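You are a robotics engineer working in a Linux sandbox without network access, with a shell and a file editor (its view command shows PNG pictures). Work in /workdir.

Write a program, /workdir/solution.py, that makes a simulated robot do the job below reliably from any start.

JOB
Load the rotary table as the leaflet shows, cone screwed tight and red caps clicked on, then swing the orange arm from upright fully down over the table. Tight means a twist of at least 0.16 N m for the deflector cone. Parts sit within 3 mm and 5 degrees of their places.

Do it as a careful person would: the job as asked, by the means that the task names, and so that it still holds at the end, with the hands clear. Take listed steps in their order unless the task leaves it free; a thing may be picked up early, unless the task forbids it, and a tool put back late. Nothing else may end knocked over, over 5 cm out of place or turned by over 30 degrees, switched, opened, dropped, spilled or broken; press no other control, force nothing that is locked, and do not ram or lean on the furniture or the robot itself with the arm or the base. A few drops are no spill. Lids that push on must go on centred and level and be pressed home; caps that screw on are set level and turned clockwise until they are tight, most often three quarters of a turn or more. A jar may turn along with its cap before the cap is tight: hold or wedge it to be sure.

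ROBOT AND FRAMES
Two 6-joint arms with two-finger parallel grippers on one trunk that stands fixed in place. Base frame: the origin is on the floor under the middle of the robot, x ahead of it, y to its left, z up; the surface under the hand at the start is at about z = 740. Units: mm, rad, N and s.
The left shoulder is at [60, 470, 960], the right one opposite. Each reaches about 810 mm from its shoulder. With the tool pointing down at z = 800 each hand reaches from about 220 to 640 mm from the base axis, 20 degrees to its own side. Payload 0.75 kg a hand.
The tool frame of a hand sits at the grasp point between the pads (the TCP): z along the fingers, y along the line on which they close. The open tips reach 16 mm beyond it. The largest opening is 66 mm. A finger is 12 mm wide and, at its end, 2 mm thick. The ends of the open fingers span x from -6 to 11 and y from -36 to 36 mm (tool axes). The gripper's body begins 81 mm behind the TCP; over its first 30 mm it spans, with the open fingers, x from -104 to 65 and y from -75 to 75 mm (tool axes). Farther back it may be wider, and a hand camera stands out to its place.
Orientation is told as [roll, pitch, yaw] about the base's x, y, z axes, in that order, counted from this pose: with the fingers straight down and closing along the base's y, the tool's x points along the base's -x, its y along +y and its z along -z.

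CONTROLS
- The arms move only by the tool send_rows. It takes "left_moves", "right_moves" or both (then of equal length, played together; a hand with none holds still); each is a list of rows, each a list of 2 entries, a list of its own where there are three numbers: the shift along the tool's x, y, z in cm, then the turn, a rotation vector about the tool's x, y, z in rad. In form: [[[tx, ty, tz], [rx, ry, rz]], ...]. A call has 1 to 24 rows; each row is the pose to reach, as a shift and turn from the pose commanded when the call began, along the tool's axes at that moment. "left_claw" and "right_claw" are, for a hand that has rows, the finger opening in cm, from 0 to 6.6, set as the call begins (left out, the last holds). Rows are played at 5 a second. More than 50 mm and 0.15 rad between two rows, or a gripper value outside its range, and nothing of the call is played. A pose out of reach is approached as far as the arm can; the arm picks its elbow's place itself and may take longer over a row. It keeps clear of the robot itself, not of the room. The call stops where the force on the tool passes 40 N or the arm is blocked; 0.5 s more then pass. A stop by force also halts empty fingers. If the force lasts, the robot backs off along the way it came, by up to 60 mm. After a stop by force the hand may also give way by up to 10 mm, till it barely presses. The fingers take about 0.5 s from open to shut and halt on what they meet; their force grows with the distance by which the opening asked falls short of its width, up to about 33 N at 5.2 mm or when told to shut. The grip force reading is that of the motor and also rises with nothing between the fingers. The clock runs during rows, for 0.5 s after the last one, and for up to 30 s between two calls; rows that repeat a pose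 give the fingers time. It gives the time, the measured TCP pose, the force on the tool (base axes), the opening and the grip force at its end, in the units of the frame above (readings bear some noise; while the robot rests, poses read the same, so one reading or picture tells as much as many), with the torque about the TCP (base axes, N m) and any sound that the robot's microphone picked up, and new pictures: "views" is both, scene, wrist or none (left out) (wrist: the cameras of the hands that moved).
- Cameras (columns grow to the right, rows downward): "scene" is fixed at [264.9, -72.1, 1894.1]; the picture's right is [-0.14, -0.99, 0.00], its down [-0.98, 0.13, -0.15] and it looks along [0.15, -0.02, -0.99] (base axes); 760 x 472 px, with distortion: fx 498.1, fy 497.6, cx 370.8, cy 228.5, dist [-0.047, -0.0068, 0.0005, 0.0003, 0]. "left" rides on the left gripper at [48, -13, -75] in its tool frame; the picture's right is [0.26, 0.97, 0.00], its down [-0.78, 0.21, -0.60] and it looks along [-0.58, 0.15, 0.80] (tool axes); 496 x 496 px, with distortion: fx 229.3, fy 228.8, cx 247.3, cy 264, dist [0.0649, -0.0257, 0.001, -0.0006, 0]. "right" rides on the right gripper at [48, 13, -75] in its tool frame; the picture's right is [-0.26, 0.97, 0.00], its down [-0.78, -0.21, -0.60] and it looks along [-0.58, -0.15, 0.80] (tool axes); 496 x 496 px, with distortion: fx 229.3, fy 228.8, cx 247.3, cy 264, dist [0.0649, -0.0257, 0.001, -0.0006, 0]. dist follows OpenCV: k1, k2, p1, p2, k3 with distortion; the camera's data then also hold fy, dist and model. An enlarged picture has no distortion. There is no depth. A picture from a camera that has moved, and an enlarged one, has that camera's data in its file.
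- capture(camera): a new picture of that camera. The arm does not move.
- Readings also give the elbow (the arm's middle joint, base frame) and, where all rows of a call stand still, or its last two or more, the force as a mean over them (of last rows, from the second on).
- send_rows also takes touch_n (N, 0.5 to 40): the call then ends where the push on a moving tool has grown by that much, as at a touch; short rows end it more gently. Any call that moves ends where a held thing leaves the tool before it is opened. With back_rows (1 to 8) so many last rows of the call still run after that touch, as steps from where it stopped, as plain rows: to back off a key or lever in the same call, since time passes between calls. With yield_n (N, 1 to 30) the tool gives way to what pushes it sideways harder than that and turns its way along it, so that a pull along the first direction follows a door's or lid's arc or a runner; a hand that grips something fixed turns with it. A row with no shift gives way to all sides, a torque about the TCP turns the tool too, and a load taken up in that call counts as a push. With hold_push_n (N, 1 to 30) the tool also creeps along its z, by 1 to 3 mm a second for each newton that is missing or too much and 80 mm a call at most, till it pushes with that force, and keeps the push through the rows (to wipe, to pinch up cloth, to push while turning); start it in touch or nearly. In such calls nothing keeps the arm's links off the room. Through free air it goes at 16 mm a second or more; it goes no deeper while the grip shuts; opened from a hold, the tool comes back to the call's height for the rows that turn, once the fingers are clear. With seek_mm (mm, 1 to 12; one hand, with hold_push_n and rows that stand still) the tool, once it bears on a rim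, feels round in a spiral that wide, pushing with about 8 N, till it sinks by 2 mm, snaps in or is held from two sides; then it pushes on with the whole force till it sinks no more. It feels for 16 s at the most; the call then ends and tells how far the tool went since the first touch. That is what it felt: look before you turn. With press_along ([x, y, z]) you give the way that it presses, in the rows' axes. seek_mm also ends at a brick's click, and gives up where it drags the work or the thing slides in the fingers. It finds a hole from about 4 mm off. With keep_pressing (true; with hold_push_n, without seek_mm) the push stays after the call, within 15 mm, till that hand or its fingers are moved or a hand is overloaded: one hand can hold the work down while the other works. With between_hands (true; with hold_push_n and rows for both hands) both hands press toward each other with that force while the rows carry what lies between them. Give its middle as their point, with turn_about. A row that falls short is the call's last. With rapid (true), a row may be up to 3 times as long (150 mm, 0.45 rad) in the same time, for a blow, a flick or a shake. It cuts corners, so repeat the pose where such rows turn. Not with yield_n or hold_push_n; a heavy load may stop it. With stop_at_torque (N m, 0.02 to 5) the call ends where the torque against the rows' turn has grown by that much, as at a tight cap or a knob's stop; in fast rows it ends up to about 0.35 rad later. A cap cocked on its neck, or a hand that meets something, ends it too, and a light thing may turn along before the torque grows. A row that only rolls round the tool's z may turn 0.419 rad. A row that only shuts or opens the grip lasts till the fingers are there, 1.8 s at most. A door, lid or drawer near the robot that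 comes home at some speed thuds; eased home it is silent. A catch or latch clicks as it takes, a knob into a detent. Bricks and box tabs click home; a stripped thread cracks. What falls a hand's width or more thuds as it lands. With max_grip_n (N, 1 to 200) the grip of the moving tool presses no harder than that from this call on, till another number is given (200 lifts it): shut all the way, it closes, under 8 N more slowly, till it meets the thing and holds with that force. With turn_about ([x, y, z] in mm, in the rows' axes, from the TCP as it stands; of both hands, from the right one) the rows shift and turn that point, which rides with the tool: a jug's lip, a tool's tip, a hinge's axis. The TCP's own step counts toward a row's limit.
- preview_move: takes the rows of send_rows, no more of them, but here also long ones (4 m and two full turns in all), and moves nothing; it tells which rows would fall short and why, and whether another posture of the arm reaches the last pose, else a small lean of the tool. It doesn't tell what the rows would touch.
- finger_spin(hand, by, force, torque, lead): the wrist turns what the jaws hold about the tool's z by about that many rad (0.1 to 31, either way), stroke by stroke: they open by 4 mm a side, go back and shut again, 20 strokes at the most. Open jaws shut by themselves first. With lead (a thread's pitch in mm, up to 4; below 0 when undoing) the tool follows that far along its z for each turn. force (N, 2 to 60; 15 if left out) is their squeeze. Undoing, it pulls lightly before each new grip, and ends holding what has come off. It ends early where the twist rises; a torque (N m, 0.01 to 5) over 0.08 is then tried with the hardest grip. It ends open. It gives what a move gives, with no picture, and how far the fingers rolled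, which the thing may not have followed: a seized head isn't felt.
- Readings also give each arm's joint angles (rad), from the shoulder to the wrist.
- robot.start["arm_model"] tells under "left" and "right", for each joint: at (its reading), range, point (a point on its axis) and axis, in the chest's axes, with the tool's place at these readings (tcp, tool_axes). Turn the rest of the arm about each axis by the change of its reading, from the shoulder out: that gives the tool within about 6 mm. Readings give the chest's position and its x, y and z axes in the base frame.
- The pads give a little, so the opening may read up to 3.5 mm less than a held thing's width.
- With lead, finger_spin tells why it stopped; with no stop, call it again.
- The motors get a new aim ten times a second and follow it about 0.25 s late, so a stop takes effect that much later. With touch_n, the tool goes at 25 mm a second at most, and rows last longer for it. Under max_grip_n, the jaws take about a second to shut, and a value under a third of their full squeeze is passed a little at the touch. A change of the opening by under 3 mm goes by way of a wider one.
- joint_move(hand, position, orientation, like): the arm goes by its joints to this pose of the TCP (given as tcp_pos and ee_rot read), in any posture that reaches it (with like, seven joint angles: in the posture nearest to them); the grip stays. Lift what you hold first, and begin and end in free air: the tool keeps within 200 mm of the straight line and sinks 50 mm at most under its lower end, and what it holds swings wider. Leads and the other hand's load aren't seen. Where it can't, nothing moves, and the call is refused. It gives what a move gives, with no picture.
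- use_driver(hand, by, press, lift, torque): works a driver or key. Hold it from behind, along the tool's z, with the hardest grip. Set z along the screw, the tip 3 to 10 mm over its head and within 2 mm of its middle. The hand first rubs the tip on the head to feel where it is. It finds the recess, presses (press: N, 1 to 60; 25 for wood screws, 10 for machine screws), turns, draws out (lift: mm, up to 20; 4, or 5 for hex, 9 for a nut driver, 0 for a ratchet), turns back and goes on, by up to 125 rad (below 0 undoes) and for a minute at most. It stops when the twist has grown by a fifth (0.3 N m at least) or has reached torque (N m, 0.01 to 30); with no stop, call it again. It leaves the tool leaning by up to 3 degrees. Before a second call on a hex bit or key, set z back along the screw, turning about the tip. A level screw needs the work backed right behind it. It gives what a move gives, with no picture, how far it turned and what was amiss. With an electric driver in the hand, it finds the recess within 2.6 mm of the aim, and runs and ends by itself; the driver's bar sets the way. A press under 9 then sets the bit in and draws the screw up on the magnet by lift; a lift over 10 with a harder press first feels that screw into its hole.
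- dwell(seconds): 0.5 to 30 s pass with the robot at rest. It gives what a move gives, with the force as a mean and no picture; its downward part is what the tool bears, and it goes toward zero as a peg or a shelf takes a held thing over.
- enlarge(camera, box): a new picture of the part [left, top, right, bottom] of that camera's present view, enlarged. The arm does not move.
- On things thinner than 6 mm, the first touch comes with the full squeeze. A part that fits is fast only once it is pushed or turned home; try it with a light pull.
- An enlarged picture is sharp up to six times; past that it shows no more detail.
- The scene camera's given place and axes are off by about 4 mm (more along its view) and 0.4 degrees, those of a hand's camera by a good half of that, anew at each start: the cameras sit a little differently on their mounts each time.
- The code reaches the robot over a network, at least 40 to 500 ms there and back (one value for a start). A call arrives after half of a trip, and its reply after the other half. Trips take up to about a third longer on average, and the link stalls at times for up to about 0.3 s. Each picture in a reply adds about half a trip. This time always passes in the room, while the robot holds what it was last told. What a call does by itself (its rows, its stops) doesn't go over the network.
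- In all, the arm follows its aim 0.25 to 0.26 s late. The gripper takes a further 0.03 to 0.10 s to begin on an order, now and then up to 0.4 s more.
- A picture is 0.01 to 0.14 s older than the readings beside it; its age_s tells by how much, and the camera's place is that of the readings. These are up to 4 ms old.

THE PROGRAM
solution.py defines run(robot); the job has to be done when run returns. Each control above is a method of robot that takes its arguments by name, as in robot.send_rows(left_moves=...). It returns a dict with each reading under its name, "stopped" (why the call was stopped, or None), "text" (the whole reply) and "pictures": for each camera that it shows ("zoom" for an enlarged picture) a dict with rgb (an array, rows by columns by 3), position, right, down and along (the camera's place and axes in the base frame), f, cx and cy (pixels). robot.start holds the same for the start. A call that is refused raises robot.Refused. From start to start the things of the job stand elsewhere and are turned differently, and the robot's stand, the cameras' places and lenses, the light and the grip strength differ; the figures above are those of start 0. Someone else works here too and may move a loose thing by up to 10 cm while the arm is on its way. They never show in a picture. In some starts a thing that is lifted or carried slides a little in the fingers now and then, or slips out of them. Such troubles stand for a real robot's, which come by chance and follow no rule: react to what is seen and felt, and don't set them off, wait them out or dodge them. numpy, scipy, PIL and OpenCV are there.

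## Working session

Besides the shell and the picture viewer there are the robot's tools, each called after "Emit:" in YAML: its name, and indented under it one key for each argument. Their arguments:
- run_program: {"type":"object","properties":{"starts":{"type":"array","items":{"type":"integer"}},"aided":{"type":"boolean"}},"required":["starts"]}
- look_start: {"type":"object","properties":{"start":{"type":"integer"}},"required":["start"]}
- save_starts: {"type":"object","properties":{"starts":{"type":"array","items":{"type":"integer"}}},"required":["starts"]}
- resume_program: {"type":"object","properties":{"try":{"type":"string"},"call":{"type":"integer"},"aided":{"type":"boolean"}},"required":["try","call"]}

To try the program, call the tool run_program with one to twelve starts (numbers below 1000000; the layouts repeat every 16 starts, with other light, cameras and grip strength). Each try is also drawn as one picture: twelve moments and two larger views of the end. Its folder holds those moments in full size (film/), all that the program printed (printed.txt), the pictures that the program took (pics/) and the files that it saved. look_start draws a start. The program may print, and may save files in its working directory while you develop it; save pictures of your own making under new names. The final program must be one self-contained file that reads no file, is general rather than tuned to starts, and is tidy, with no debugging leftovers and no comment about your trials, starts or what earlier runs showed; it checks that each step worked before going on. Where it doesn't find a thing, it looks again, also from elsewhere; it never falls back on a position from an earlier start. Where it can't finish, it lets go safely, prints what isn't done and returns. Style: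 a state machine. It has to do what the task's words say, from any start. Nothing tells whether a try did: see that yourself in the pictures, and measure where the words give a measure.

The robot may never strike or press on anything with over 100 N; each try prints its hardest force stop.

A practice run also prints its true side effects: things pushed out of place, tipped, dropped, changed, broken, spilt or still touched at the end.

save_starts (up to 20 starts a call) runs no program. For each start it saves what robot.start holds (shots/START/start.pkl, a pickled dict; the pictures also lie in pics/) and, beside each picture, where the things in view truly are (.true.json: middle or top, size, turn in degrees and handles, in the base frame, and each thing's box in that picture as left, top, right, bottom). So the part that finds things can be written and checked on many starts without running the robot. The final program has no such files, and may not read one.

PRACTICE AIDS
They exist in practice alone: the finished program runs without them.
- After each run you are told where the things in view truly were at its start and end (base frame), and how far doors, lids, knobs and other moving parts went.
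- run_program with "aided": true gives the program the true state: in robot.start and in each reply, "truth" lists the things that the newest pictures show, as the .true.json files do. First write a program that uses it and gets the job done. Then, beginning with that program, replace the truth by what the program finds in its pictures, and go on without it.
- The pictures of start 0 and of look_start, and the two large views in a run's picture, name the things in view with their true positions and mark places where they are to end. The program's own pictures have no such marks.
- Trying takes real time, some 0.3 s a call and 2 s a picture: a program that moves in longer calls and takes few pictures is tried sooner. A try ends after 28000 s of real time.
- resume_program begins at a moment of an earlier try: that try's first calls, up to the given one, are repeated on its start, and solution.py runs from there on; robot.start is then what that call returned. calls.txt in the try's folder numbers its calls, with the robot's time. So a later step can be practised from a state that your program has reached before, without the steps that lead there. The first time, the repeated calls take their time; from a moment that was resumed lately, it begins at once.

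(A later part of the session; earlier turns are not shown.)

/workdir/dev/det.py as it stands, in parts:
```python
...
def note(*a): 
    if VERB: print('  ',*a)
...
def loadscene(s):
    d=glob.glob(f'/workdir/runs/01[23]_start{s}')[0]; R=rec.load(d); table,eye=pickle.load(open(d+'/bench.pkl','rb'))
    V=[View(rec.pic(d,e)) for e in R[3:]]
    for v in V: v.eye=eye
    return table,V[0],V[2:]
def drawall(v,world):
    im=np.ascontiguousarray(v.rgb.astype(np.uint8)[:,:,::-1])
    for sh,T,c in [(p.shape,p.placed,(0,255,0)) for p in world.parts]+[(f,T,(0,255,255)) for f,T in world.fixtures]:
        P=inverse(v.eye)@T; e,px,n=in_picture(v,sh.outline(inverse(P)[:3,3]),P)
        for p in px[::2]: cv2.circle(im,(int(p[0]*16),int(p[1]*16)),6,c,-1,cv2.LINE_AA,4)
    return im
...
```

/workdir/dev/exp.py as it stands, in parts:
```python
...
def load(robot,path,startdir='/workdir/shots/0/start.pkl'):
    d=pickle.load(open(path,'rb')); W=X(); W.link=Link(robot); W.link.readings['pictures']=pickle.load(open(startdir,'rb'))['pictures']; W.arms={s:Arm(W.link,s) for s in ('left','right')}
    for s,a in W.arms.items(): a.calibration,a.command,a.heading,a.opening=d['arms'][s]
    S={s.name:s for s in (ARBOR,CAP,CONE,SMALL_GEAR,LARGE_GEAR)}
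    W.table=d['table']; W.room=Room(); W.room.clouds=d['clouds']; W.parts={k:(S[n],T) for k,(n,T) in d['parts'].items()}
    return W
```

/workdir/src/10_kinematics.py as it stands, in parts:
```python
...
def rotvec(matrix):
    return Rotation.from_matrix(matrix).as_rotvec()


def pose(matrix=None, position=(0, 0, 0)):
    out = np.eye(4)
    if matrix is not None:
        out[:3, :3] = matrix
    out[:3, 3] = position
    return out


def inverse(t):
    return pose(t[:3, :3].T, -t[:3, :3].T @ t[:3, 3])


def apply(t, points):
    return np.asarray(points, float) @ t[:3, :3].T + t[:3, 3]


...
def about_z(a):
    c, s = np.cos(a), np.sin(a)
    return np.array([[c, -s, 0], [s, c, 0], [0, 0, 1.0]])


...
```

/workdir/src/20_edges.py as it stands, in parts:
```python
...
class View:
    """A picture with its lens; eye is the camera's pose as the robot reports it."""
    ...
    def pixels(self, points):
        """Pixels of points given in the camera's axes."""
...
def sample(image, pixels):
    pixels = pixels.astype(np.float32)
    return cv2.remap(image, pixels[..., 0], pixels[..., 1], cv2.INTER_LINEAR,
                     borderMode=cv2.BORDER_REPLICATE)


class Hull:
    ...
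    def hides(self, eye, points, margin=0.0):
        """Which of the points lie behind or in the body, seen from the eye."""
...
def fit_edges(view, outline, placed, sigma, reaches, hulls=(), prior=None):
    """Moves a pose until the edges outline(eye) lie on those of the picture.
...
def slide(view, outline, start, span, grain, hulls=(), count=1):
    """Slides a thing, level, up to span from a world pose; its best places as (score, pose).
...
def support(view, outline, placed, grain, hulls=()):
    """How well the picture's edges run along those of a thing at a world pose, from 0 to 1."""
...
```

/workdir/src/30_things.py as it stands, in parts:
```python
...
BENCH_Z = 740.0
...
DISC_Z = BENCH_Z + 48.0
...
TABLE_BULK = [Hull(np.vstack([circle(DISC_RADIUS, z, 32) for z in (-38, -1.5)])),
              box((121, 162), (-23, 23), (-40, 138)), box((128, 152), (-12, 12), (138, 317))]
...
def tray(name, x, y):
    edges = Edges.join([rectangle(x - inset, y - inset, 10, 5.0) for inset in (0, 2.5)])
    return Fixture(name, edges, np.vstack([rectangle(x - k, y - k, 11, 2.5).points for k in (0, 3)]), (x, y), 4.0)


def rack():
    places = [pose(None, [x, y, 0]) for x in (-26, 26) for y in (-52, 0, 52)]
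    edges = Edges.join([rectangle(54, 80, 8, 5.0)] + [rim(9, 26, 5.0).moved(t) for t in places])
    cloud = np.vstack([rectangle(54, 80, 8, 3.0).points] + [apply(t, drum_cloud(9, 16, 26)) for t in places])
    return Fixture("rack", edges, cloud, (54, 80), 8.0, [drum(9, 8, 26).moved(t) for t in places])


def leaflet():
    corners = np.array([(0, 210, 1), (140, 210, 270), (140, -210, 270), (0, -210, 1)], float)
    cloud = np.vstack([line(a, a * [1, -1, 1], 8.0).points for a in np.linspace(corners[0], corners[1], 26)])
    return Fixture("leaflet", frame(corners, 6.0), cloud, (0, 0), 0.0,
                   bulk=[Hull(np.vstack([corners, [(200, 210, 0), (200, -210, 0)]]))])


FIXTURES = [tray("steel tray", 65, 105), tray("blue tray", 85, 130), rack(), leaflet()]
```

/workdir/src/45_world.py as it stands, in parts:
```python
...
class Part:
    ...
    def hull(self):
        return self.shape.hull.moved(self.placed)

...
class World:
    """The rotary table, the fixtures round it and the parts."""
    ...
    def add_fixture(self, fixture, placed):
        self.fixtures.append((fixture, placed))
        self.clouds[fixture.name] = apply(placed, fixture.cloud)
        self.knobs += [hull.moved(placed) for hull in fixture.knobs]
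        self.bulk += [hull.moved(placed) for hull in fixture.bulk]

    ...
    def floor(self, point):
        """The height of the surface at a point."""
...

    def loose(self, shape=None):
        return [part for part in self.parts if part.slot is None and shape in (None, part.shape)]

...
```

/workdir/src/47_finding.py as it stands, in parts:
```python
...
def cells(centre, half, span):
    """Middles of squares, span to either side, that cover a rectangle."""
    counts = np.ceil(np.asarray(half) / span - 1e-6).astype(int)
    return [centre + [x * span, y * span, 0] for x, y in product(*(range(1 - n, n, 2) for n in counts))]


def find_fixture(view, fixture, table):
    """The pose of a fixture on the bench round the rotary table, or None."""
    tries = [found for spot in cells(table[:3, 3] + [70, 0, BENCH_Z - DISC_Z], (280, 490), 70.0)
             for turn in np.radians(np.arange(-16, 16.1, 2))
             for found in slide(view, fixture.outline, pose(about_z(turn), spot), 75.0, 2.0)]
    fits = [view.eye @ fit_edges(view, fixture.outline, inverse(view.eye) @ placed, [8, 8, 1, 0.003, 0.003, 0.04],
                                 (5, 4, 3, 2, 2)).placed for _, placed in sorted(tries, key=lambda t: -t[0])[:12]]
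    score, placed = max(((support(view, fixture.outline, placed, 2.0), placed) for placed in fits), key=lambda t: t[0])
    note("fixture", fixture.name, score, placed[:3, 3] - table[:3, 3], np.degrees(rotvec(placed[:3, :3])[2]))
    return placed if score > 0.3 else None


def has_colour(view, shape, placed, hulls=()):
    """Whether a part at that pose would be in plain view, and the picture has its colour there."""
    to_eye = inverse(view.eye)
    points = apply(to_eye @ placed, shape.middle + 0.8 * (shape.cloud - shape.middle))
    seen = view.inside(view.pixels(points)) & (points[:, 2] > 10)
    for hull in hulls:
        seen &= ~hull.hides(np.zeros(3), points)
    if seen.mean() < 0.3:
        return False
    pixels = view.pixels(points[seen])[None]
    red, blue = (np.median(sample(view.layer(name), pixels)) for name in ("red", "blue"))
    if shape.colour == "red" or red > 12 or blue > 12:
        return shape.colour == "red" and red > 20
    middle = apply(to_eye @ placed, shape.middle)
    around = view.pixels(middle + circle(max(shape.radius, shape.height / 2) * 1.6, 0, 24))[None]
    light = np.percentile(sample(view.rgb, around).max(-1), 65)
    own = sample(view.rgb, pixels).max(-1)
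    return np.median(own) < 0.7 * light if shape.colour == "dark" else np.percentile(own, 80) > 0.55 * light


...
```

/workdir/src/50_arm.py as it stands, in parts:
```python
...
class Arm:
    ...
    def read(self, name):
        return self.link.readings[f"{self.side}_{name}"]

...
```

```bash
cd /workdir; for f in build lib rec geo det exp t9 t3; do echo "#### $f"; cat dev/$f.py; done; cat solution.py; ls runs view | head -120
```

```text
#### build
"""python3 dev/build.py [dev|final]: writes solution.py from the source parts."""
import sys,glob,re,ast
mode=sys.argv[1]
src='\n\n'.join(open(f).read().strip('\n')+'\n' for f in sorted(glob.glob('/workdir/src/*.py')))
if mode=='final':
    tree=ast.parse(src); lines=src.split('\n'); drop=set()
    for n in ast.walk(tree):
        if isinstance(n,ast.Expr) and isinstance(n.value,ast.Call) and getattr(n.value.func,'id','')=='note': drop|=set(range(n.lineno-1,n.end_lineno))
    src='\n'.join(l for i,l in enumerate(lines) if i not in drop); ast.parse(src); assert 'note(' not in src
else:
    src+='\n\nimport sys; sys.path.insert(0,"/workdir/dev")\nexec(open("/workdir/dev/hooks.py").read())\n'
    if len(sys.argv)>2: src+=open(sys.argv[2]).read()
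open('/workdir/solution.py','w').write(src); print(len(src.split('\n')),'lines')
#### lib
"""Dev: loads all source parts into one namespace."""
import glob, sys
sys.path.insert(0,'/workdir/dev')
for _f in sorted(glob.glob('/workdir/src/*.py')):
    exec(compile(open(_f).read(), _f, 'exec'))
import rec
np.set_printoptions(precision=2,suppress=True,linewidth=170)
def rpose(r,side): return pose(Rotation.from_euler('xyz',r[side+'_ee_rot']).as_matrix()@DOWN, r[side+'_tcp_pos'])
def rq(r,side): return np.delete(r[side+'_joint angles'],2)*JOINT_SIGN[side]
import pickle as _pk, time as _tm
LOG=[None,None]
def log(*a):
    if LOG[0] is None: LOG[0]=open('log.txt','a')
    print('[%s]'%(LOG[1].n if LOG[1] is not None else '-'),*a,file=LOG[0],flush=True)
def note(kind,*a):
    if kind=='sight':
        side,view,fit,table,good=a; E=inverse(table)@view.eye@fit.placed
        log('sight',side,'share %.2f n %d'%(fit.share,fit.count),good,'err',E[:3,3],np.degrees(rotvec(E[:3,:3])))
    else: log(kind,*a)
def zoom_at(arm,P,r): return arm.look(np.array(P)+np.vstack([np.eye(3),-np.eye(3)])*r,6)
#### rec
"""Dev only: wraps the robot, records every call and reply."""
import pickle, time, os
class Rec:
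    def __init__(s, robot):
        s.r = robot; s.start = robot.start; s.Refused = robot.Refused; s.n = 0
        s.f = open('rec.pkl', 'wb'); s.t0 = time.time()
        s._dump('start', {}, robot.start)
    def _dump(s, name, kw, rep):
        d = {k: v for k, v in rep.items() if k != 'pictures'}
        d['pictures'] = {c: {k: v for k, v in p.items() if k != 'rgb'} for c, p in rep.get('pictures', {}).items()}
        files = sorted(os.listdir('pics')) if d['pictures'] else []
        for c in d['pictures']:
            m = [f for f in files if f.endswith('_%s.png' % c)]
            d['pictures'][c]['file'] = max(m, key=lambda f: int(f.split('_')[0])) if m else None
        pickle.dump((s.n, name, kw, d, time.time() - s.t0), s.f); s.f.flush()
    def __getattr__(s, name):
        fn = getattr(s.r, name)
        def call(**kw):
            rep = fn(**kw); s.n += 1
            s._dump(name, kw, rep)
            return rep
        return call
def load(d):
    out = []
    with open(os.path.join(d, 'rec.pkl'), 'rb') as f:
        while True:
            try: out.append(pickle.load(f))
            except Exception: break
    return out
def pic(d, e, cam=None):
    import cv2
    ps = e[3]['pictures']; p = dict(ps[cam] if cam else list(ps.values())[0])
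    p['rgb'] = cv2.imread(os.path.join(d, 'pics', p['file']))[:, :, ::-1].copy()
    return p
#### geo
import numpy as np, cv2, json, sys
sys.path.insert(0,'/workdir/dev')
import rec
def loadpic(path):
    p=json.load(open(path.replace('.png','.json'))); p['rgb']=cv2.imread(path)[:,:,::-1].copy()
    for k in ('position','right','down','along'): p[k]=np.array(p[k],float)
    return p
def K(p): return np.array([[p['f'],0,p['cx']],[0,p.get('fy',p['f']),p['cy']],[0,0,1]])
def Rm(p): return np.array([p['right'],p['down'],p['along']])
def proj(p,X):
    X=np.atleast_2d(np.array(X,float)); c=(X-p['position'])@Rm(p).T
    return cv2.projectPoints(c,np.zeros(3),np.zeros(3),K(p),np.array(p.get('dist',[0]*5),float))[0][:,0]
def ray(p,uv):
    uv=np.atleast_2d(np.array(uv,float))
    n=cv2.undistortPoints(uv[:,None],K(p),np.array(p.get('dist',[0]*5),float))[:,0]
    return np.c_[n,np.ones(len(n))]@Rm(p)
def onz(p,uv,z):
    d=ray(p,uv); return p['position']+d*((z-p['position'][2])/d[:,2])[:,None]
def height(p,uv,xy):
    d=ray(p,uv)[0]; t=np.dot(np.array(xy)-p['position'][:2],d[:2])/np.dot(d[:2],d[:2]); return p['position'][2]+t*d[2]
def crop(path,box,s,out='view/a.png',grid=10):
    im=cv2.imread(path)[box[1]:box[3],box[0]:box[2]]
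    im=cv2.resize(im,None,fx=s,fy=s,interpolation=cv2.INTER_CUBIC)
    for x in range((box[0]//grid+1)*grid,box[2],grid):
        X=int((x-box[0]+.5)*s); cv2.line(im,(X,0),(X,6),(0,255,0),1); cv2.putText(im,str(x),(X-10,16),0,.35,(0,255,0),1)
    for y in range((box[1]//grid+1)*grid,box[3],grid):
        Y=int((y-box[1]+.5)*s); cv2.line(im,(0,Y),(6,Y),(0,255,0),1); cv2.putText(im,str(y),(8,Y+4),0,.35,(0,255,0),1)
    if out: cv2.imwrite(out,im)
    return im
#### det
import sys; sys.path.insert(0,'/workdir/dev')
from lib import *
import pickle,time,json,glob
def note(*a): 
    if VERB: print('  ',*a)
import lib; lib.note=note; VERB=True
def loadscene(s):
    d=glob.glob(f'/workdir/runs/01[23]_start{s}')[0]; R=rec.load(d); table,eye=pickle.load(open(d+'/bench.pkl','rb'))
    V=[View(rec.pic(d,e)) for e in R[3:]]
    for v in V: v.eye=eye
    return table,V[0],V[2:]
def drawall(v,world):
    im=np.ascontiguousarray(v.rgb.astype(np.uint8)[:,:,::-1])
    for sh,T,c in [(p.shape,p.placed,(0,255,0)) for p in world.parts]+[(f,T,(0,255,255)) for f,T in world.fixtures]:
        P=inverse(v.eye)@T; e,px,n=in_picture(v,sh.outline(inverse(P)[:3,3]),P)
        for p in px[::2]: cv2.circle(im,(int(p[0]*16),int(p[1]*16)),6,c,-1,cv2.LINE_AA,4)
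    return im
if __name__=='__main__':
  for s in map(int,sys.argv[1:]):
    table,full,tiles=loadscene(s); w=World(table); t=time.time(); print('start',s,table[:3,3])
    for f in FIXTURES:
        T=find_fixture(full,f,table)
        if T is not None: w.add_fixture(f,T)
    print(time.time()-t); cv2.imwrite(f'/workdir/view/f{s}.png',drawall(full,w))
#### exp
import sys; sys.path.insert(0,'/workdir/dev')
from lib import *
import pickle,time,os
class X: pass
def draw(v,shape,placed,hulls=(),name=None):
    im=np.ascontiguousarray(v.rgb.astype(np.uint8)[:,:,::-1])
    e,px,n=in_picture(v,shape.outline(inverse(placed)[:3,3]),placed,hulls)
    for p in px: cv2.circle(im,(int(p[0]*16),int(p[1]*16)),10,(0,255,0),-1,cv2.LINE_AA,4)
    if name: cv2.imwrite('o_%03d_%s.png'%(LOG[1].n,name),im)
    return im
def tilt(T): return np.degrees(T[:2,2])
def locate(a,shape,T,span=12,sigma=(4,4,1.5,.02,.02,.2),name='loc'):
    v=a.look(apply(T,shape.hull.corners)[:,None].repeat(4,1).reshape(-1,3)+np.tile(circle(span,0,4),(len(shape.hull.corners),1)),5)
    c=sorted([x for ph in shape.phases for x in slide(v,shape.outline,T@pose(about_z(ph)),span,0.8,v.fingers)],key=lambda x:-x[0])
    s=v.focal[0]/np.linalg.norm(T[:3,3]-v.eye[:3,3])
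    f=fit_edges(v,shape.outline,inverse(v.eye)@c[0][1],sigma,(1.6*s,1.1*s,.7*s,4,3,2),v.fingers)
    draw(v,shape,f.placed,v.fingers,name); W=v.eye@f.placed
    log(name,shape.name,'score %.2f share %.2f'%(c[0][0],f.share),W[:3,3],'moved',W[:3,3]-T[:3,3],'tilt',tilt(W))
    return W,v
def best_spin(a,ob,T,g,rise=50,openings=None):
    best=None
    for sp in np.arange(24)*np.pi/12:
        tool=tool_for(T,g.held,sp); q=a.joints(tool); q2=a.joints(shifted(tool,rise*UP))
        if q is None or q2 is None or q[4]<.25: continue
        c=min(ob.clearance(a.side,shifted(tool,h*UP),g.opening) for h in (0,15,rise))
        cost=-min(c,10)+abs(q[3])*2+abs(q[5])*.5+ (100 if c<1 else 0)
        if best is None or cost<best[0]: best=cost,sp,c
    return best
def go(W,a,tool,opening,load=None,skip=()):
    p=plan_route(a,W.room.without(*skip),a.joints(tool),opening,load)
    s=a.follow(p,200,opening if load is None else None,rest=1)
    if s: log('STOP',s)
def upright(T): return pose(turn_between(T[:3,2],UP)@T[:3,:3],T[:3,3])
def pick(W,a,name,g,rise=50):
    shape,T=W.parts[name]; ob=W.room.without(name); cost,sp,c=best_spin(a,ob,T,g,rise); log('pick',name,'spin',sp,'clear',c)
    tool=tool_for(T,g.held,sp); go(W,a,shifted(tool,rise*UP),g.opening)
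    T2,v=locate(a,shape,T); T=pose(T[:3,:3],T2[:3,3]); tool=tool_for(T,g.held,sp)
    a.follow(a.line_to(shifted(tool,rise*.8*UP))+a.line_to(tool,shifted(tool,rise*.8*UP)),70,trim=True,rest=1)
    log('at',a.tool()[:3,3]-tool[:3,3],a.settle(tool,PINCH,1.2,2))
    a.set_jaws(0,3); log('grip',a.width,a.read('grip_force'),'tool moved',a.tool()[:3,3]-tool[:3,3]); held=inverse(a.tool())@T2
    a.move(shifted(a.tool(),rise*UP),80,rest=1); del W.room.clouds[name]
    return inhand(a,shape,held)
def inhand(a,shape,held):
    T,v=locate(a,shape,a.tool()@held,5,(3,3,3,.1,.1,.2),'hand'); h=inverse(v.tool)@T
    d=inverse(held)@h; log('  held',h[:3,3],'change',h[:3,3]-held[:3,3],np.degrees(h[:3,2]-held[:3,2]),'w',a.width,'F',a.read('force'))
    return h
def canon(held):
    z=held[:3,2]; y=unit(np.array([0,1.,0])-z*z[1]); return pose(np.c_[np.cross(y,z),y,z],held[:3,3])
def insert(W,a,g,held,T,entry,force,rise=None,speed=30):
    shape=g.shape; g2=X(); g2.held=canon(held); g2.opening=g.opening; rise=rise or entry+22
    cost,sp,c=best_spin(a,W.room.without(),T,g2,rise); log('place spin',sp,'clear',c)
    tool=tool_for(T,g2.held,sp); go(W,a,shifted(tool,rise*UP),g.width,shape.hull.moved(held))
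    held=inhand(a,shape,held); h=canon(held); tool=tool_for(T,h,sp); foot=h[:3,3]
    def state(s):
        P=a.tool()@h; log('  ',s,P[:3,3]-T[:3,3],'tilt',tilt(P),'F',a.read('force'),'w',a.width,'lag',(a.command[:3,3]-a.read_pose()[:3,3]),a.link.readings['text'][:0])
    top=shifted(tool,(entry+3)*UP); a.move(top,40,trim=True,rest=1); state('above'); a.settle(top,foot); state('settled')
    s=a.follow(a.line_to(tool,top,step=4),speed,trim=True,rest=1); state('down %s'%s)
    for f in force:
        s=a.follow([a.joints(tool)],speed,push=(-f*UP,T[:3,3]),rest=1); state('push %s %s'%(f,s)); log(a.link.readings['text'][-200:])
    return held
def release(W,a,g,name,T,rise=50):
    a.follow([a.q],30,rest=0); a.set_jaws(g.opening,3); a.move(shifted(a.tool(),rise*UP),70,rest=1)
    T2,v=locate(a,g.shape,T,8,(3,3,3,.05,.05,.2),'left'); W.parts[name]=g.shape,upright(T2); W.room.clouds[name]=apply(T2,g.shape.cloud)
def setup(robot,parts):
    W=X(); W.link=Link(robot); W.arms={s:Arm(W.link,s) for s in ('left','right')}
    for a in W.arms.values(): a.jump(PARK[a.side])
    b=Bench(W.link); b.find_table(); W.table=b.table; log('table',b.table[:3,3])
    room=W.room=Room(); room.clouds['table']=apply(b.table,table_cloud()); room.clouds['lever']=apply(b.table,lever_cloud())
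    room.clouds['all']=box_cloud((260,760),(-860,320),(800,800),30.)
    calibrate(W.arms['right'],b.table,room.without(),6); del room.clouds['all']
    W.parts={k:(s,pose(None,[x,y,740])) for k,(s,x,y) in parts.items()}
    for k,(s,T) in W.parts.items(): room.clouds[k]=apply(T,s.cloud)
    return W
def save(W):
    pickle.dump(dict(table=W.table,clouds=W.room.clouds,parts={k:(s.name,T) for k,(s,T) in W.parts.items()},arms={s:(a.calibration,a.command,a.heading,a.opening) for s,a in W.arms.items()}),open('state_%d.pkl'%LOG[1].n,'wb')); log('saved')
def load(robot,path,startdir='/workdir/shots/0/start.pkl'):
    d=pickle.load(open(path,'rb')); W=X(); W.link=Link(robot); W.link.readings['pictures']=pickle.load(open(startdir,'rb'))['pictures']; W.arms={s:Arm(W.link,s) for s in ('left','right')}
    for s,a in W.arms.items(): a.calibration,a.command,a.heading,a.opening=d['arms'][s]
    S={s.name:s for s in (ARBOR,CAP,CONE,SMALL_GEAR,LARGE_GEAR)}
    W.table=d['table']; W.room=Room(); W.room.clouds=d['clouds']; W.parts={k:(S[n],T) for k,(n,T) in d['parts'].items()}
    return W
#### t9
import sys; sys.path.insert(0,'/workdir/dev')
from exp import *
d='runs/010_start0'; R={e[0]:e for e in rec.load(d)}; S=pickle.load(open('runs/009_start0/state_146.pkl','rb')); cal=S['arms']['right'][0]; table=S['table']
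def hv(n):
    v=View(rec.pic(d,R[n])); q=solve_joints('right',v.eye@inverse(nominal_mount('right')),rq(R[n-1][3],'right'))
    v.eye=shifted(forward('right',q+cal[:6]),cal[6:9])@pose(rot(cal[12:]),cal[9:12])@nominal_mount('right'); return v
H=Turned('h',[[(11,157),(11,195),(9,197)]],[(11,157,1),(11,195,1),(9,197,1)],sense=1)
N=Turned('n',[[(9.5,12),(9.5,28)],[(6.5,28),(6.5,44)]],[(9.5,28,1),(6.5,44,1)])
NP=pose(about_y(-np.pi/2),[0,0,140])
def outline(eye):
    bar=[line([x,y,25],[x,y,154],3,weight=.5) for x in (-11.5,11.5) for y in (-11.5,11.5) if (eye[0]*x>130)!=(eye[1]*y>130)]
    return Edges.join([H.outline(eye),N.outline(apply(inverse(NP),eye)).moved(NP)]+bar)
class L: pass
L.outline=staticmethod(outline); LOG[1]=X(); LOG[1].n=0
ims=[]
sv=View(rec.pic(d,R[64])); f=fit_edges(sv,lambda e:RINGS,inverse(sv.eye)@table,[20,20,12,.007,.007,.1],(14,9,6,4,3,2,2)); sv.eye=table@inverse(f.placed)
for n,phi in ((43,0),(45,0),(58,88),(61,88),(64,88)):
    v=hv(n) if n<64 else sv; T=table@pose(about_y(-np.radians(phi)),HINGE)
    f=fit_edges(v,outline,inverse(v.eye)@T,[.7,.7,.7,.003,.1,.003],(10,7,5,4,3,2,2)); E=inverse(table)@v.eye@f.placed
    print(n,f.share,E[:3,3],np.degrees(np.arctan2(-E[0,2],E[2,2]))); im=draw(v,L,f.placed)
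    c=v.pixels(apply(f.placed,[0,0,150])).astype(int); im=cv2.getRectSubPix(im,(240,240),(float(c[0]),float(c[1]))); ims.append(cv2.resize(im,(400,400),interpolation=cv2.INTER_CUBIC))
cv2.imwrite('view/a.png',np.hstack(ims))
#### t3
from t2 import *
s0,s1,l0,l1,c0,c1,cap,a0,a1=[V[k] for k in list(V)[:9]]
def draw(v,shape,placed,hulls=()):
    im=np.ascontiguousarray(v.rgb.astype(np.uint8)[:,:,::-1])
    e,px,n=in_picture(v,shape.outline(inverse(placed)[:3,3]),placed,hulls)
    for p in px: cv2.circle(im,(int(p[0]*16),int(p[1]*16)),12,(0,255,0),-1,cv2.LINE_AA,4)
    return im
def fitp(make,p,views,P,free,sig):
    p=np.array(p,float); offs=[np.array(P,float) for v in views]
    for reach in (30,20,14,10,7,5,4,3,3,2,2):
        rows=[];rhs=[];W=[]
        n=len(p)+3*len(views)
        for i,v in enumerate(views):
            T=inverse(v.eye)@pose(None,offs[i]); sh=make(p); e,px,nn=in_picture(v,sh.outline(inverse(T)[:3,3],0.5),T)
            off,c=find_edges(v,e,px,nn,reach); J=np.zeros((len(px),n))
            for k in free:
                if reach>10: continue
                q=p.copy(); q[k]+=0.1; e2,px2,n2=in_picture(v,make(q).outline(inverse(T)[:3,3],0.1),T)
                d,j=cKDTree(np.c_[e2.points,e2.tangents*.5]).query(np.c_[e.points,e.tangents*.5]); J[:,k]=np.where(d<.5,((px2[j]-px)*nn).sum(1)/0.1,0)
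            for k in range(3): J[:,len(p)+3*i+k]=((v.pixels(e.points+0.01*T[:3,k])-px)*nn).sum(1)/.01
            rows.append(J);rhs.append(off);W.append(c**2/(c**2+1)*e.weight)
        J=np.vstack(rows);r=np.concatenate(rhs);w0=np.concatenate(W); H=np.eye(n)*0.3; g=np.zeros(n)
        for i in range(len(views)):
            k=len(p)+3*i+2; H[k,k]+=sig; g[k]+=sig*(P[2]-offs[i][2])
        if len(views)==2:
            for k in range(3):
                a,b=len(p)+k,len(p)+3+k; s=30; H[a,a]+=s;H[b,b]+=s;H[a,b]-=s;H[b,a]-=s; d=offs[1][k]-offs[0][k]; g[a]+=s*d; g[b]-=s*d
        x=np.zeros(n)
        for it in range(4):
            w=w0/(1+((r-J@x)/max(.7,.3*reach))**2)**2; x=np.linalg.solve(J.T@(J*w[:,None])+H,J.T@(w*r)+g)
        p+=x[:len(p)]
        for i in range(len(views)): offs[i]+=x[len(p)+3*i:len(p)+3*i+3]
    print(sh.name,p,offs)
    return [draw(v,make(p),inverse(v.eye)@pose(None,o)) for v,o in zip(views,offs)]
if __name__=='__main__':
    ims=fitp(make_arbor,[5,1,16,24,11,6,57,1],[a0,a1],[327.4,-16,741.3],range(8),1)
    P=onz(cap,(292,325),762)[0]; ims+=fitp(make_cap,[10.5,21,1.5,16,1],[cap],[P[0],P[1],741.3],range(5),1000)
    P=tri([(c0,(205,385)),(c1,(240,390))]); print(P); ims+=fitp(make_cone,[15,15,14.3,36],[c0,c1],[P[0],P[1],741.3],range(4),30)
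    for vs,g,c in (((s0,s1),Gear('s',14),[348.3,-509.9,741.5]),((l0,l1),Gear('l',24),[344.7,-355.3,741])):
        for v in vs:
            f=max([fit_edges(v,g.outline,inverse(v.eye)@pose(about_z(ph),c),[5,5,5,.05,.05,.2],(10,7,4,3,2,2)) for ph in g.phases],key=lambda f:f.share)
            T=v.eye@f.placed; print(g.name,f.share,T[:3,3],np.degrees(T[:2,2])); ims.append(draw(v,g,f.placed))
    cv2.imwrite('view/a.png',np.vstack([np.hstack(ims[i:i+3]) for i in (0,3,6)]))
import sys; sys.path.insert(0,'/workdir/dev')
from lib import *
def run(robot):
    robot=rec.Rec(robot); LOG[1]=robot
    link=Link(robot); arms={s:Arm(link,s) for s in ('left','right')}
    for a in arms.values(): a.jump(PARK[a.side])
    b=Bench(link); b.find_table(); pickle.dump((b.table,b.eye),open('bench.pkl','wb'))
    for x,y in product((-130,50,230),(-360,0,360)):
        b.look(apply(b.table,box((x-115,x+115),(y-205,y+205),(-48,0)).corners))
import pickle
runs:
002_start14
003_start4
004_start0
004_start1
004_start4
005_start4
006_start0
007_start0
007_start7
008_start0
009_start0
010_start0
011_start0
012_start0
012_start1
012_start10
012_start11
012_start2
012_start3
012_start4
012_start5
012_start6
012_start7
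012_start8
012_start9
013_start12
013_start13
013_start14
013_start15

view:
a.png
b.png
f0.png
f1.png
f15.png
f4.png
sc0.png
sc1.png
sc2.png
sc3.png
```

View /workdir/view/f15.png

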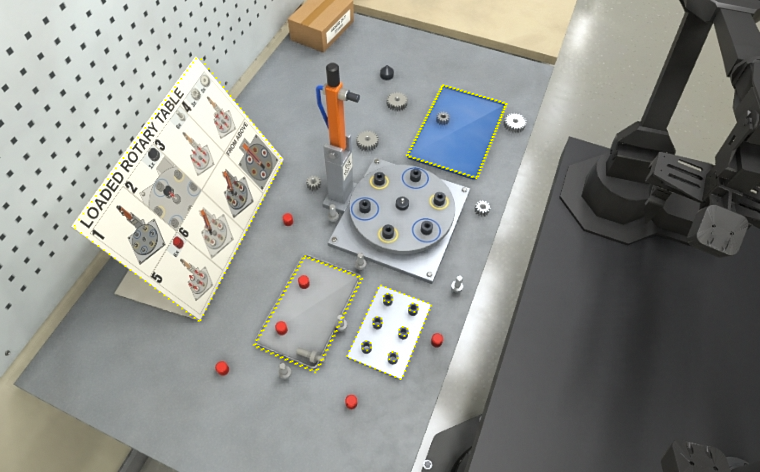

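```bash
cd /workdir; python3 - <<'E'
import json,glob
for f in sorted(glob.glob('shots/0/pics/*scene.true.json')):
    d=json.load(open(f)); print(type(d), len(d)); print(json.dumps(d)[:2500])
E
ls runs/012_start0 runs/012_start0/pics; nproc; free -g
```

```text
<class 'dict'> 2
{"time_s": 0.0, "things": [{"name": "arbor", "centre": [354.0, 44.0, 768.0], "size": [22.0, 22.0, 57.0], "yaw": -14.0, "tilt": 0, "foot_top_z": [740.0, 797.0], "box": [310, 267, 319, 277]}, {"name": "large gear", "centre": [695.0, -500.0, 748.0], "size": [52.0, 52.0, 16.0], "yaw": -118.0, "tilt": 0, "foot_top_z": [740.0, 756.0], "box": [507, 92, 531, 115]}, {"name": "arbor", "centre": [328.0, -18.0, 768.0], "size": [22.0, 22.0, 57.0], "yaw": 71.0, "tilt": 0, "foot_top_z": [740.0, 797.0], "box": [338, 275, 348, 284]}, {"name": "small gear", "centre": [385.0, -637.0, 748.0], "size": [32.0, 32.0, 16.0], "yaw": -23.0, "tilt": 0, "foot_top_z": [740.0, 756.0], "box": [592, 212, 608, 226]}, {"name": "arbor", "centre": [339.0, -181.0, 768.0], "size": [22.0, 22.0, 57.0], "yaw": 46.0, "tilt": 0, "foot_top_z": [740.0, 797.0]}, {"name": "large gear", "centre": [722.0, -254.0, 748.0], "size": [52.0, 52.0, 16.0], "yaw": -57.0, "tilt": 0, "foot_top_z": [740.0, 756.0], "box": [407, 95, 429, 117]}, {"name": "arbor", "centre": [576.0, 112.0, 772.0], "size": [22.0, 22.0, 57.0], "yaw": 161.0, "tilt": 0, "foot_top_z": [744.0, 801.0], "box": [269, 175, 279, 187]}, {"name": "small gear", "centre": [346.0, -510.0, 748.0], "size": [32.0, 32.0, 16.0], "yaw": -12.0, "tilt": 0, "foot_top_z": [740.0, 756.0], "box": [543, 235, 559, 250]}, {"name": "arbor", "centre": [466.0, -32.0, 768.0], "size": [22.0, 22.0, 57.0], "yaw": -35.0, "tilt": 0, "foot_top_z": [740.0, 797.0], "box": [336, 215, 345, 224]}, {"name": "large gear", "centre":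 [342.0, -357.0, 748.0], "size": [52.0, 52.0, 16.0], "yaw": -127.0, "tilt": 0, "foot_top_z": [740.0, 756.0], "box": [476, 242, 499, 265]}, {"name": "arbor", "centre": [361.0, 147.0, 750.0], "size": [22.0, 22.0, 57.0], "yaw": 39.0, "tilt": 100, "foot_top_z": [732.0, 768.0], "box": [266, 263, 276, 288]}, {"name": "small gear", "centre": [363.0, -235.0, 748.0], "size": [32.0, 32.0, 16.0], "yaw": -128.0, "tilt": 0, "foot_top_z": [740.0, 756.0]}, {"name": "mask cap", "centre": [434.0, 243.0, 750.0], "size": [21.0, 21.0, 21.0], "yaw": 149.0, "tilt": 0, "foot_top_z": [740.0, 761.0], "box": [220, 245, 231, 255]}, {"name": "mask cap", "centre": [519.0, 161.0, 750.0], "size": [21.0, 21.0, 21.0], "yaw": 11.0, "tilt": 0, "foot_top_z": [740.0, 761.0], "box": [252, 204, 263, 215]}, {"name": "mask cap", "centre": [532.0, -19.0, 750.0], "size": [21.0, 21.0, 21.0], "yaw": -173.0, "tilt": 0, "foot_top_z": [740.0, 761.0], "box": [328, 188, 337, 199]}, {"name": "mask cap", "cent
runs/012_start0:
bench.pkl
calls.txt
film
film.png
pics
printed.txt
rec.pkl
solution.py

runs/012_start0/pics:
000_left.json
000_left.png
000_right.json
000_right.png
000_scene.json
000_scene.png
003_scene.json
003_scene.png
004_zoom.json
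004_zoom.png
005_zoom.json
005_zoom.png
006_zoom.json
006_zoom.png
007_zoom.json
007_zoom.png
008_zoom.json
008_zoom.png
009_zoom.json
009_zoom.png
010_zoom.json
010_zoom.png
011_zoom.json
011_zoom.png
012_zoom.json
012_zoom.png
013_zoom.json
013_zoom.png
2
               total        used        free      shared  buff/cache   available
Mem:               3           0           3           0           0           3
Swap:              0           0           0
```

```bash
cd /workdir; python3 - <<'E'
import json,glob,collections
for s in range(16):
    names=collections.Counter()
    for f in sorted(glob.glob(f'shots/{s}/pics/*.true.json')):
        d=json.load(open(f)); print(s,f.split('/')[-1],dict(collections.Counter(t['name'] for t in d['things'])))
    if s>1: break
E
sed -i 's/for turn in np.radians(np.arange(-16, 16.1, 2))/for turn in np.radians(np.arange(-15, 15.1, 3))/; s/pose(about_z(turn), spot), 75.0, 2.0)\]/pose(about_z(turn), spot), 75.0, 4.0)]/' src/47_finding.py
python3 dev/det.py 0 1 2 3 4 5 6 7 8 9 10 11 12 13 14 15
```

```text
0 000_left.true.json {'arbor': 6, 'large gear': 3, 'small gear': 3, 'mask cap': 4}
0 000_right.true.json {'arbor': 6, 'large gear': 3, 'small gear': 3, 'mask cap': 4}
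0 000_scene.true.json {'arbor': 6, 'large gear': 3, 'small gear': 3, 'mask cap': 4}
1 000_left.true.json {'arbor': 6, 'large gear': 3, 'small gear': 3, 'mask cap': 4}
1 000_right.true.json {'arbor': 6, 'large gear': 3, 'small gear': 3, 'mask cap': 4}
1 000_scene.true.json {'arbor': 6, 'large gear': 3, 'small gear': 3, 'mask cap': 4}
2 000_left.true.json {'arbor': 6, 'large gear': 3, 'small gear': 3, 'mask cap': 4}
2 000_right.true.json {'arbor': 6, 'large gear': 3, 'small gear': 3, 'mask cap': 4}
2 000_scene.true.json {'arbor': 6, 'large gear': 3, 'small gear': 3, 'mask cap': 4}
start 0 [ 506.16 -167.86  788.  ]
   fixture steel tray 0.5620639283688167 [313.86 206.39 -47.9 ] 9.991800203963939
   fixture blue tray 0.8968828259028373 [ -33.33 -287.73  -47.79] 0.06930114834478109
   fixture rack 0.8254497070851983 [-75.43 250.15 -48.39] 0.1969401682012201
   fixture leaflet 0.8118161792561087 [250.77 199.29 -48.1 ] 12.143789199318002
8.882214069366455
start 1 [ 454.36 -316.81  788.  ]
   fixture steel tray 0.7026212721749985 [ 73.04 265.08 -47.87] 4.8022863776444575
   fixture blue tray 0.8723031942837328 [ -33.45 -291.    -47.96] 0.15180937480973863
   fixture rack 0.7581463225451932 [-74.66 250.4  -48.23] 0.047577438485682626
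   fixture leaflet 0.8851024921709646 [277.07 280.44 -46.91] -7.387591294821427
8.945009708404541
start 2 [ 454.57 -227.9   788.  ]
   fixture steel tray 0.6942862152885944 [ 67.87 276.29 -47.98] -1.6256614828157887
   fixture blue tray 0.8762280735852654 [ -38.33 -289.47  -48.11] -0.438638602537964
   fixture rack 0.7663814406843147 [-75.48 250.17 -48.19] -0.21521269288715997
   fixture leaflet 0.7244422297441798 [287.28 254.46 -48.35] -4.1347506490012345
13.136642456054688
start 3 [ 452.51 -322.1   788.  ]
   fixture steel tray 0.5820979970652158 [103.34 252.56 -48.03] 8.607383456060836
   fixture blue tray 0.8880997318840558 [ -36.23 -287.57  -47.87] -0.1626687444598543
   fixture rack 0.7899764646028365 [-74.04 250.65 -48.34] -0.2477018889619891
   fixture leaflet 0.8278517579211319 [268.54 224.54 -47.91] 5.215857313338735
9.211603164672852
start 4 [ 455.9  -320.25  788.  ]
   fixture steel tray 0.7472169127907279 [ 85.72 272.09 -48.02] -0.1759470460737514
   fixture blue tray 0.8459978888154577 [ -58.18 -284.86  -48.01] -7.972154468647229
   fixture rack 0.3433029322924554 [ -29.62 -335.67  -47.95] -7.125928568623959
   fixture leaflet 0.751405399475213 [254.08 230.82 -47.97] -5.737041749831148
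10.158345460891724
start 5 [ 453.42 -319.82  788.  ]
   fixture steel tray 0.6859907064474896 [ 81.71 276.78 -48.02] -0.350021498396225
   fixture blue tray 0.8689410129683843 [ -82.93 -277.15  -47.88] -6.460995973268486
   fixture rack 0.8307019909586703 [-72.89 250.72 -48.27] -0.07971855810599772
   fixture leaflet 0.7691100191205711 [284.74 204.08 -48.38] -8.932526106900122
12.296509981155396
start 6 [ 450.92 -316.58  788.  ]
   fixture steel tray 0.6539312582365101 [ 81.97 277.03 -47.96] -0.1524320807309243
   fixture blue tray 0.8998740942014074 [ -90.42 -283.59  -48.06] -0.23015713007370175
   fixture rack 0.8668445309523974 [-74.39 250.49 -48.48] -0.07264824544314538
   fixture leaflet 0.7518118629032131 [244.43 324.9  -48.95] 1.0378326471036108
13.119807720184326
start 7 [ 460.67 -177.05  788.  ]
   fixture steel tray 0.6427782067858269 [ 78.62 264.71 -47.92] 0.30087986127320304
   fixture blue tray 0.8691679775896818 [ -32.68 -289.24  -47.63] 0.46220031846761267
   fixture rack 0.809104783252271 [-76.25 249.46 -48.38] 0.6234741931176119
   fixture leaflet 0.8373898493166846 [283.79 250.75 -48.11] -4.6378534778340255
11.17082667350769
start 8 [ 446.64 -116.52  788.  ]
   fixture steel tray 0.598148085452495 [ 82.23 274.81 -48.01] -0.04351587422697332
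   fixture blue tray 0.8822386755381075 [ -35.91 -286.27  -47.63] -0.10369454558647104
   fixture rack 0.7906135717729474 [-61.23 263.72 -48.42] 2.912237748122356
   fixture leaflet 0.7641500926297466 [221.53 261.07 -48.83] 1.9960758778477807
8.456349849700928
start 9 [ 450.91 -120.87  788.  ]
   fixture steel tray 0.622978894671445 [ 78.52 271.5  -48.05] -0.33597833429929275
   fixture blue tray 0.8691285452090327 [ -33.28 -288.32  -48.08] 0.5910513294856959
   fixture rack 0.8275679755928946 [-76.12 250.23 -48.38] 0.4479081115469253
   fixture leaflet 0.8142479011784883 [302.25 192.21 -47.66] 1.6687371011996743
12.970655918121338
start 10 [ 462.18 -165.45  788.  ]
   fixture steel tray 0.598681875790688 [ 81.26 270.52 -48.03] 2.5637846282351755
   fixture blue tray 0.8847888941300897 [ -34.   -287.71  -47.66] 0.1997004558789835
   fixture rack 0.8298118234961133 [-80.51 254.6  -48.37] -1.7967935997869346
   fixture leaflet 0.8145255401726339 [269.   225.1  -47.55] -9.285847084860626
9.803441286087036
start 11 [ 460.51 -321.83  788.  ]
   fixture steel tray 0.6815002010009296 [ 82.64 270.85 -48.09] -0.11673179075768811
   fixture blue tray 0.8949863938896859 [ -36.8  -288.53  -47.83] -0.2837525192057693
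   fixture rack 0.8024999714075757 [-73.68 250.55 -48.41] -0.17697977594822442
   fixture leaflet 0.7685676832321477 [265.23 199.58 -47.61] 1.7188955190757462
9.760803461074829
start 12 [ 460.1  -314.94  788.  ]
   fixture steel tray 0.6501821627078693 [295.53 281.79 -47.9 ] -1.8706709444498248
   fixture blue tray 0.8969406231813634 [ -35.78 -287.98  -47.6 ] -0.4514119464807459
   fixture rack 0.8144628544237082 [-72.39 250.69 -48.36] -0.17777798341047749
   fixture leaflet 0.7678195019077474 [234.27 276.62 -48.59] -1.425965924498666
10.314608097076416
start 13 [ 445.27 -120.48  788.  ]
   fixture steel tray 0.605156219139997 [ 80.81 271.08 -48.02] -0.37981810362550333
   fixture blue tray 0.8729979472657498 [ -36.18 -289.34  -47.91] -0.03138855274201877
   fixture rack 0.7809338580422853 [-74.97 251.18 -48.37] -0.22662395394401758
   fixture leaflet 0.7292469634421795 [288.43 214.42 -48.54] -4.034558106792056
10.676682710647583
start 14 [ 453.69 -219.03  788.  ]
   fixture steel tray 0.7023182670920036 [ 82.86 269.14 -48.02] -1.9498594395684905
   fixture blue tray 0.8688024456483385 [ -15.67 -334.96  -48.09] 2.4233745514815768
   fixture rack 0.7952343870731058 [-74.54 250.51 -48.33] -0.09665770685919774
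   fixture leaflet 0.8347372799288367 [272.13 304.88 -48.05] -9.00374880706383
10.843358993530273
start 15 [ 456.   -321.53  788.  ]
   fixture steel tray 0.5243946157018748 [-63.25 227.16 -47.97] 0.6285975291626726
   fixture blue tray 0.8984711158793067 [ -33.55 -290.77  -47.99] 0.24871044330419678
   fixture rack 0.8314548625414588 [-74.92 249.51 -48.67] 0.20033096664824554
   fixture leaflet 0.7534242763571237 [289.82 166.79 -48.02] 5.853745054138649
12.032179594039917
```

```bash
cd /workdir; python3 - <<'E'
import re
p='src/47_finding.py'; s=open(p).read()
a=s.index('def find_fixture'); b=s.index('def has_colour')
s=s[:a]+'''def from_above(view, centre, half, grain):
    """The picture as a camera in the same place would take it looking straight down, at grain mm a pixel."""
    x, y = np.meshgrid(centre[0] + np.arange(-half[0], half[0], grain), centre[1] - np.arange(-half[1], half[1], grain))
    points = apply(inverse(view.eye), np.stack([x, y, np.full_like(x, centre[2])], -1))
    eye = view.eye[:3, 3]
    return View({"rgb": sample(view.rgb, view.pixels(points)), "f": (eye[2] - centre[2]) / grain,
                 "cx": (eye[0] - x[0, 0]) / grain, "cy": (y[0, 0] - eye[1]) / grain, "position": eye,
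                 "right": [1, 0, 0], "down": [0, -1, 0], "along": [0, 0, -1]})


def find_fixture(view, fixture, world):
    """The pose of a fixture on the bench round the rotary table, or None."""
    centre, half = world.table[:3, 3] + [70, 0, BENCH_Z - DISC_Z], np.array([280, 490])
    if fixture.bulk:
        rough, span, grain = view, 70.0, 4.0
    else:
        rough, span, grain = from_above(view, centre, half + 140, 2.0), 140.0, 2.0
    tries = [found for spot in cells(centre, half, span) for turn in np.radians(np.arange(-16, 16.1, grain * 0.8))
             for found in slide(rough, fixture.outline, pose(about_z(turn), spot), span + 5, grain, count=3)
             if world.is_bare(found[1][:3, 3], view.eye[:3, 3])]
    fits = [view.eye @ fit_edges(view, fixture.outline, inverse(view.eye) @ placed, [8, 8, 1, 0.003, 0.003, 0.04],
                                 (4, 3, 2, 2)).placed for _, placed in sorted(tries, key=lambda t: -t[0])[:12]]
    score, placed = max(((support(view, fixture.outline, placed, 2.0), placed) for placed in fits),
                        key=lambda t: t[0], default=(0, None))
    note("fixture", fixture.name, score, placed[:3, 3] - world.table[:3, 3], np.degrees(rotvec(placed[:3, :3])[2]))
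    return placed if score > 0.35 else None


'''+s[b:]
open(p,'w').write(s)
p='src/45_world.py'; s=open(p).read()
s=s.replace('''    def loose(self''','''    def is_bare(self, point, eye):
        """Whether the bench itself lies open at a point, as seen from the eye."""
        return self.floor(point) == BENCH_Z and not any(hull.hides(eye, point[None])[0] for _, hull in self.stands)

    def loose(self''').replace("for _, hull in self.stands","for hull in self.bulk[len(TABLE_BULK):]")
open(p,'w').write(s)
p='src/30_things.py'; s=open(p).read()
s=s.replace('''FIXTURES = [tray("steel tray", 65, 105), tray("blue tray", 85, 130), rack(), leaflet()]''','''FIXTURES = [leaflet(), tray("blue tray", 85, 130), rack(), tray("steel tray", 65, 105)]''')
open(p,'w').write(s)
E
sed -i 's/find_fixture(full,f,table)/find_fixture(full,f,w)/' dev/det.py
(python3 dev/det.py 0 1 2 3 4 5 6 7 > /tmp/a.txt & python3 dev/det.py 8 9 10 11 12 13 14 15 > /tmp/b.txt; wait); cat /tmp/a.txt /tmp/b.txt | awk '/^start/{printf "\n%s %s:",$1,$2;next} /fixture/{s=$0; gsub(/fixture|tray/,"",s); gsub(/[0-9]{10,}/,"",s); gsub(/ +/," ",s); printf "%s |",s;next}{printf " t=%.1f",$1}'
```

```text
start 0: leaflet 0. [250.81 199.25 -48.15] 12. | blue 0. [ -33.33 -287.82 -47.82] 0. | rack 0. [-75.43 250.15 -48.39] 0. | steel 0. [ 90.14 286.19 -47.99] 3. | t=13.2
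start 1: leaflet 0. [277.03 280.5 -46.86] -7. | blue 0. [ -33.58 -290.87 -47.88] 0. | rack 0. [-74.59 250.33 -48.31] 0. | steel 0. [ 73.18 265.08 -47.97] 4. | t=7.0
start 2: leaflet 0. [287.77 253.04 -47.99] -3. | blue 0. [ -36.58 -289.48 -48.05] 0. | rack 0. [-75.49 250.2 -48.22] -0. | steel 0. [ 67.74 276.48 -48. ] -1. | t=4.6
start 3: leaflet 0. [268.54 224.54 -47.91] 5. | blue 0. [ -36.33 -287.55 -47.82] -0. | rack 0. [-74.03 250.65 -48.35] -0. | steel 0. [102.83 252.54 -47.9 ] 8. | t=3.7
start 4: leaflet 0. [254.09 231.3 -47.94] -5. | blue 0. [ -55.86 -277.98 -47.73] -7. | rack 0. [-60.46 250.11 -48.14] -3. | steel 0. [ 85.63 271.99 -47.97] -0. | t=3.3
start 5: leaflet 0. [287.52 205.06 -47.94] -10. | blue 0. [ -82.91 -277.17 -47.91] -6. | rack 0. [-72.89 250.72 -48.27] -0. | steel 0. [ 81.61 276.78 -48.03] -0. | t=3.2
start 6: leaflet 0. [244.46 324.88 -48.85] 1. | blue 0. [ -90.3 -283.77 -48.15] 0. | rack 0. [-74.39 250.49 -48.48] -0. | steel 0. [ 81.97 276.96 -47.98] -0. | t=3.3
start 7: leaflet 0. [283.79 250.75 -48.11] -4. | blue 0. [ -32.74 -288.8 -47.51] 0. | rack 0. [-76.25 249.46 -48.38] 0. | steel 0. [ 78.43 264.86 -47.96] 0. | t=3.1
start 8: leaflet 0. [223.47 263.21 -47.72] 0. | blue 0. [ -36.32 -288.92 -47.89] 0. | rack 0. [-61.28 263.7 -48.42] 2. | steel 0. [ 81.55 268.08 -48. ] 0. | t=13.0
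start 9: leaflet 0. [302.16 192.27 -47.67] 1. | blue 0. [ -33.46 -287.85 -47.9 ] 0. | rack 0. [-76.12 250.22 -48.36] 0. | steel 0. [ 78.56 270.97 -48.06] -0. | t=6.8
start 10: leaflet 0. [269.18 225. -47.56] -9. | blue 0. [ -33.95 -286.73 -47.9 ] 0. | rack 0. [-80.53 254.6 -48.37] -2. | steel 0. [ 81.34 265.12 -48.07] 1. | t=4.5
start 11: leaflet 0. [265.31 199.54 -47.69] 1. | blue 0. [ -37.14 -288.41 -47.79] -0. | rack 0. [-73.68 250.53 -48.38] -0. | steel 0. [ 81.9 270.38 -47.97] 0. | t=3.7
start 12: leaflet 0. [235.6 275.55 -47.87] -0. | blue 0. [ -35.78 -287.95 -47.58] -0. | rack 0. [-72.39 250.69 -48.36] -0. | steel 0. [ 82.36 270.78 -48.03] 0. | t=3.2
start 13: leaflet 0. [290.68 213.27 -47.7 ] -2. | blue 0. [ -36.59 -289.22 -47.97] -0. | rack 0. [-74.97 251.2 -48.38] -0. | steel 0. [ 79.57 270.76 -48.02] 0. | t=3.2
start 14: leaflet 0. [272.14 304.86 -48.02] -8. | blue 0. [ -15.56 -341.14 -48.04] 2. | rack 0. [-74.54 250.51 -48.34] -0. | steel 0. [ 81.99 268.99 -48.03] -1. | t=3.1
start 15: leaflet 0. [289.84 166.7 -48.04] 5. | blue 0. [ -33.56 -290.76 -47.99] 0. | rack 0. [-74.9 249.49 -48.71] 0. | steel 0. [ 80.38 275.86 -47.97] 1. | t=3.2
```

```bash
cd /workdir; cat > dev/t10.py <<'E'
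from det import *
ims=[]
for s,k in ((8,3),(4,1),(10,3),(14,1)):
    table,full,tiles=loadscene(s); w=World(table)
    for f in FIXTURES:
        T=find_fixture(full,f,w)
        if T is not None: w.add_fixture(f,T)
    f,T=w.fixtures[k]
    v=min(tiles,key=lambda v:np.linalg.norm((v.pixels(apply(inverse(v.eye),T[:3,3]))-v.size/2)/v.size))
    ims.append(drawall(v,w)); print(v.size,v.focal)
cv2.imwrite('view/a.png',np.vstack([np.hstack(ims[:2]),np.hstack(ims[2:])]))
E
python3 dev/t10.py | grep -v fixture
```

```text
[760 473] [1646.5 1646.5]
[760 473] [1537.5 1537.5]
[760 473] [1830.9 1830.9]
[760 473] [1854.3 1854.3]
```

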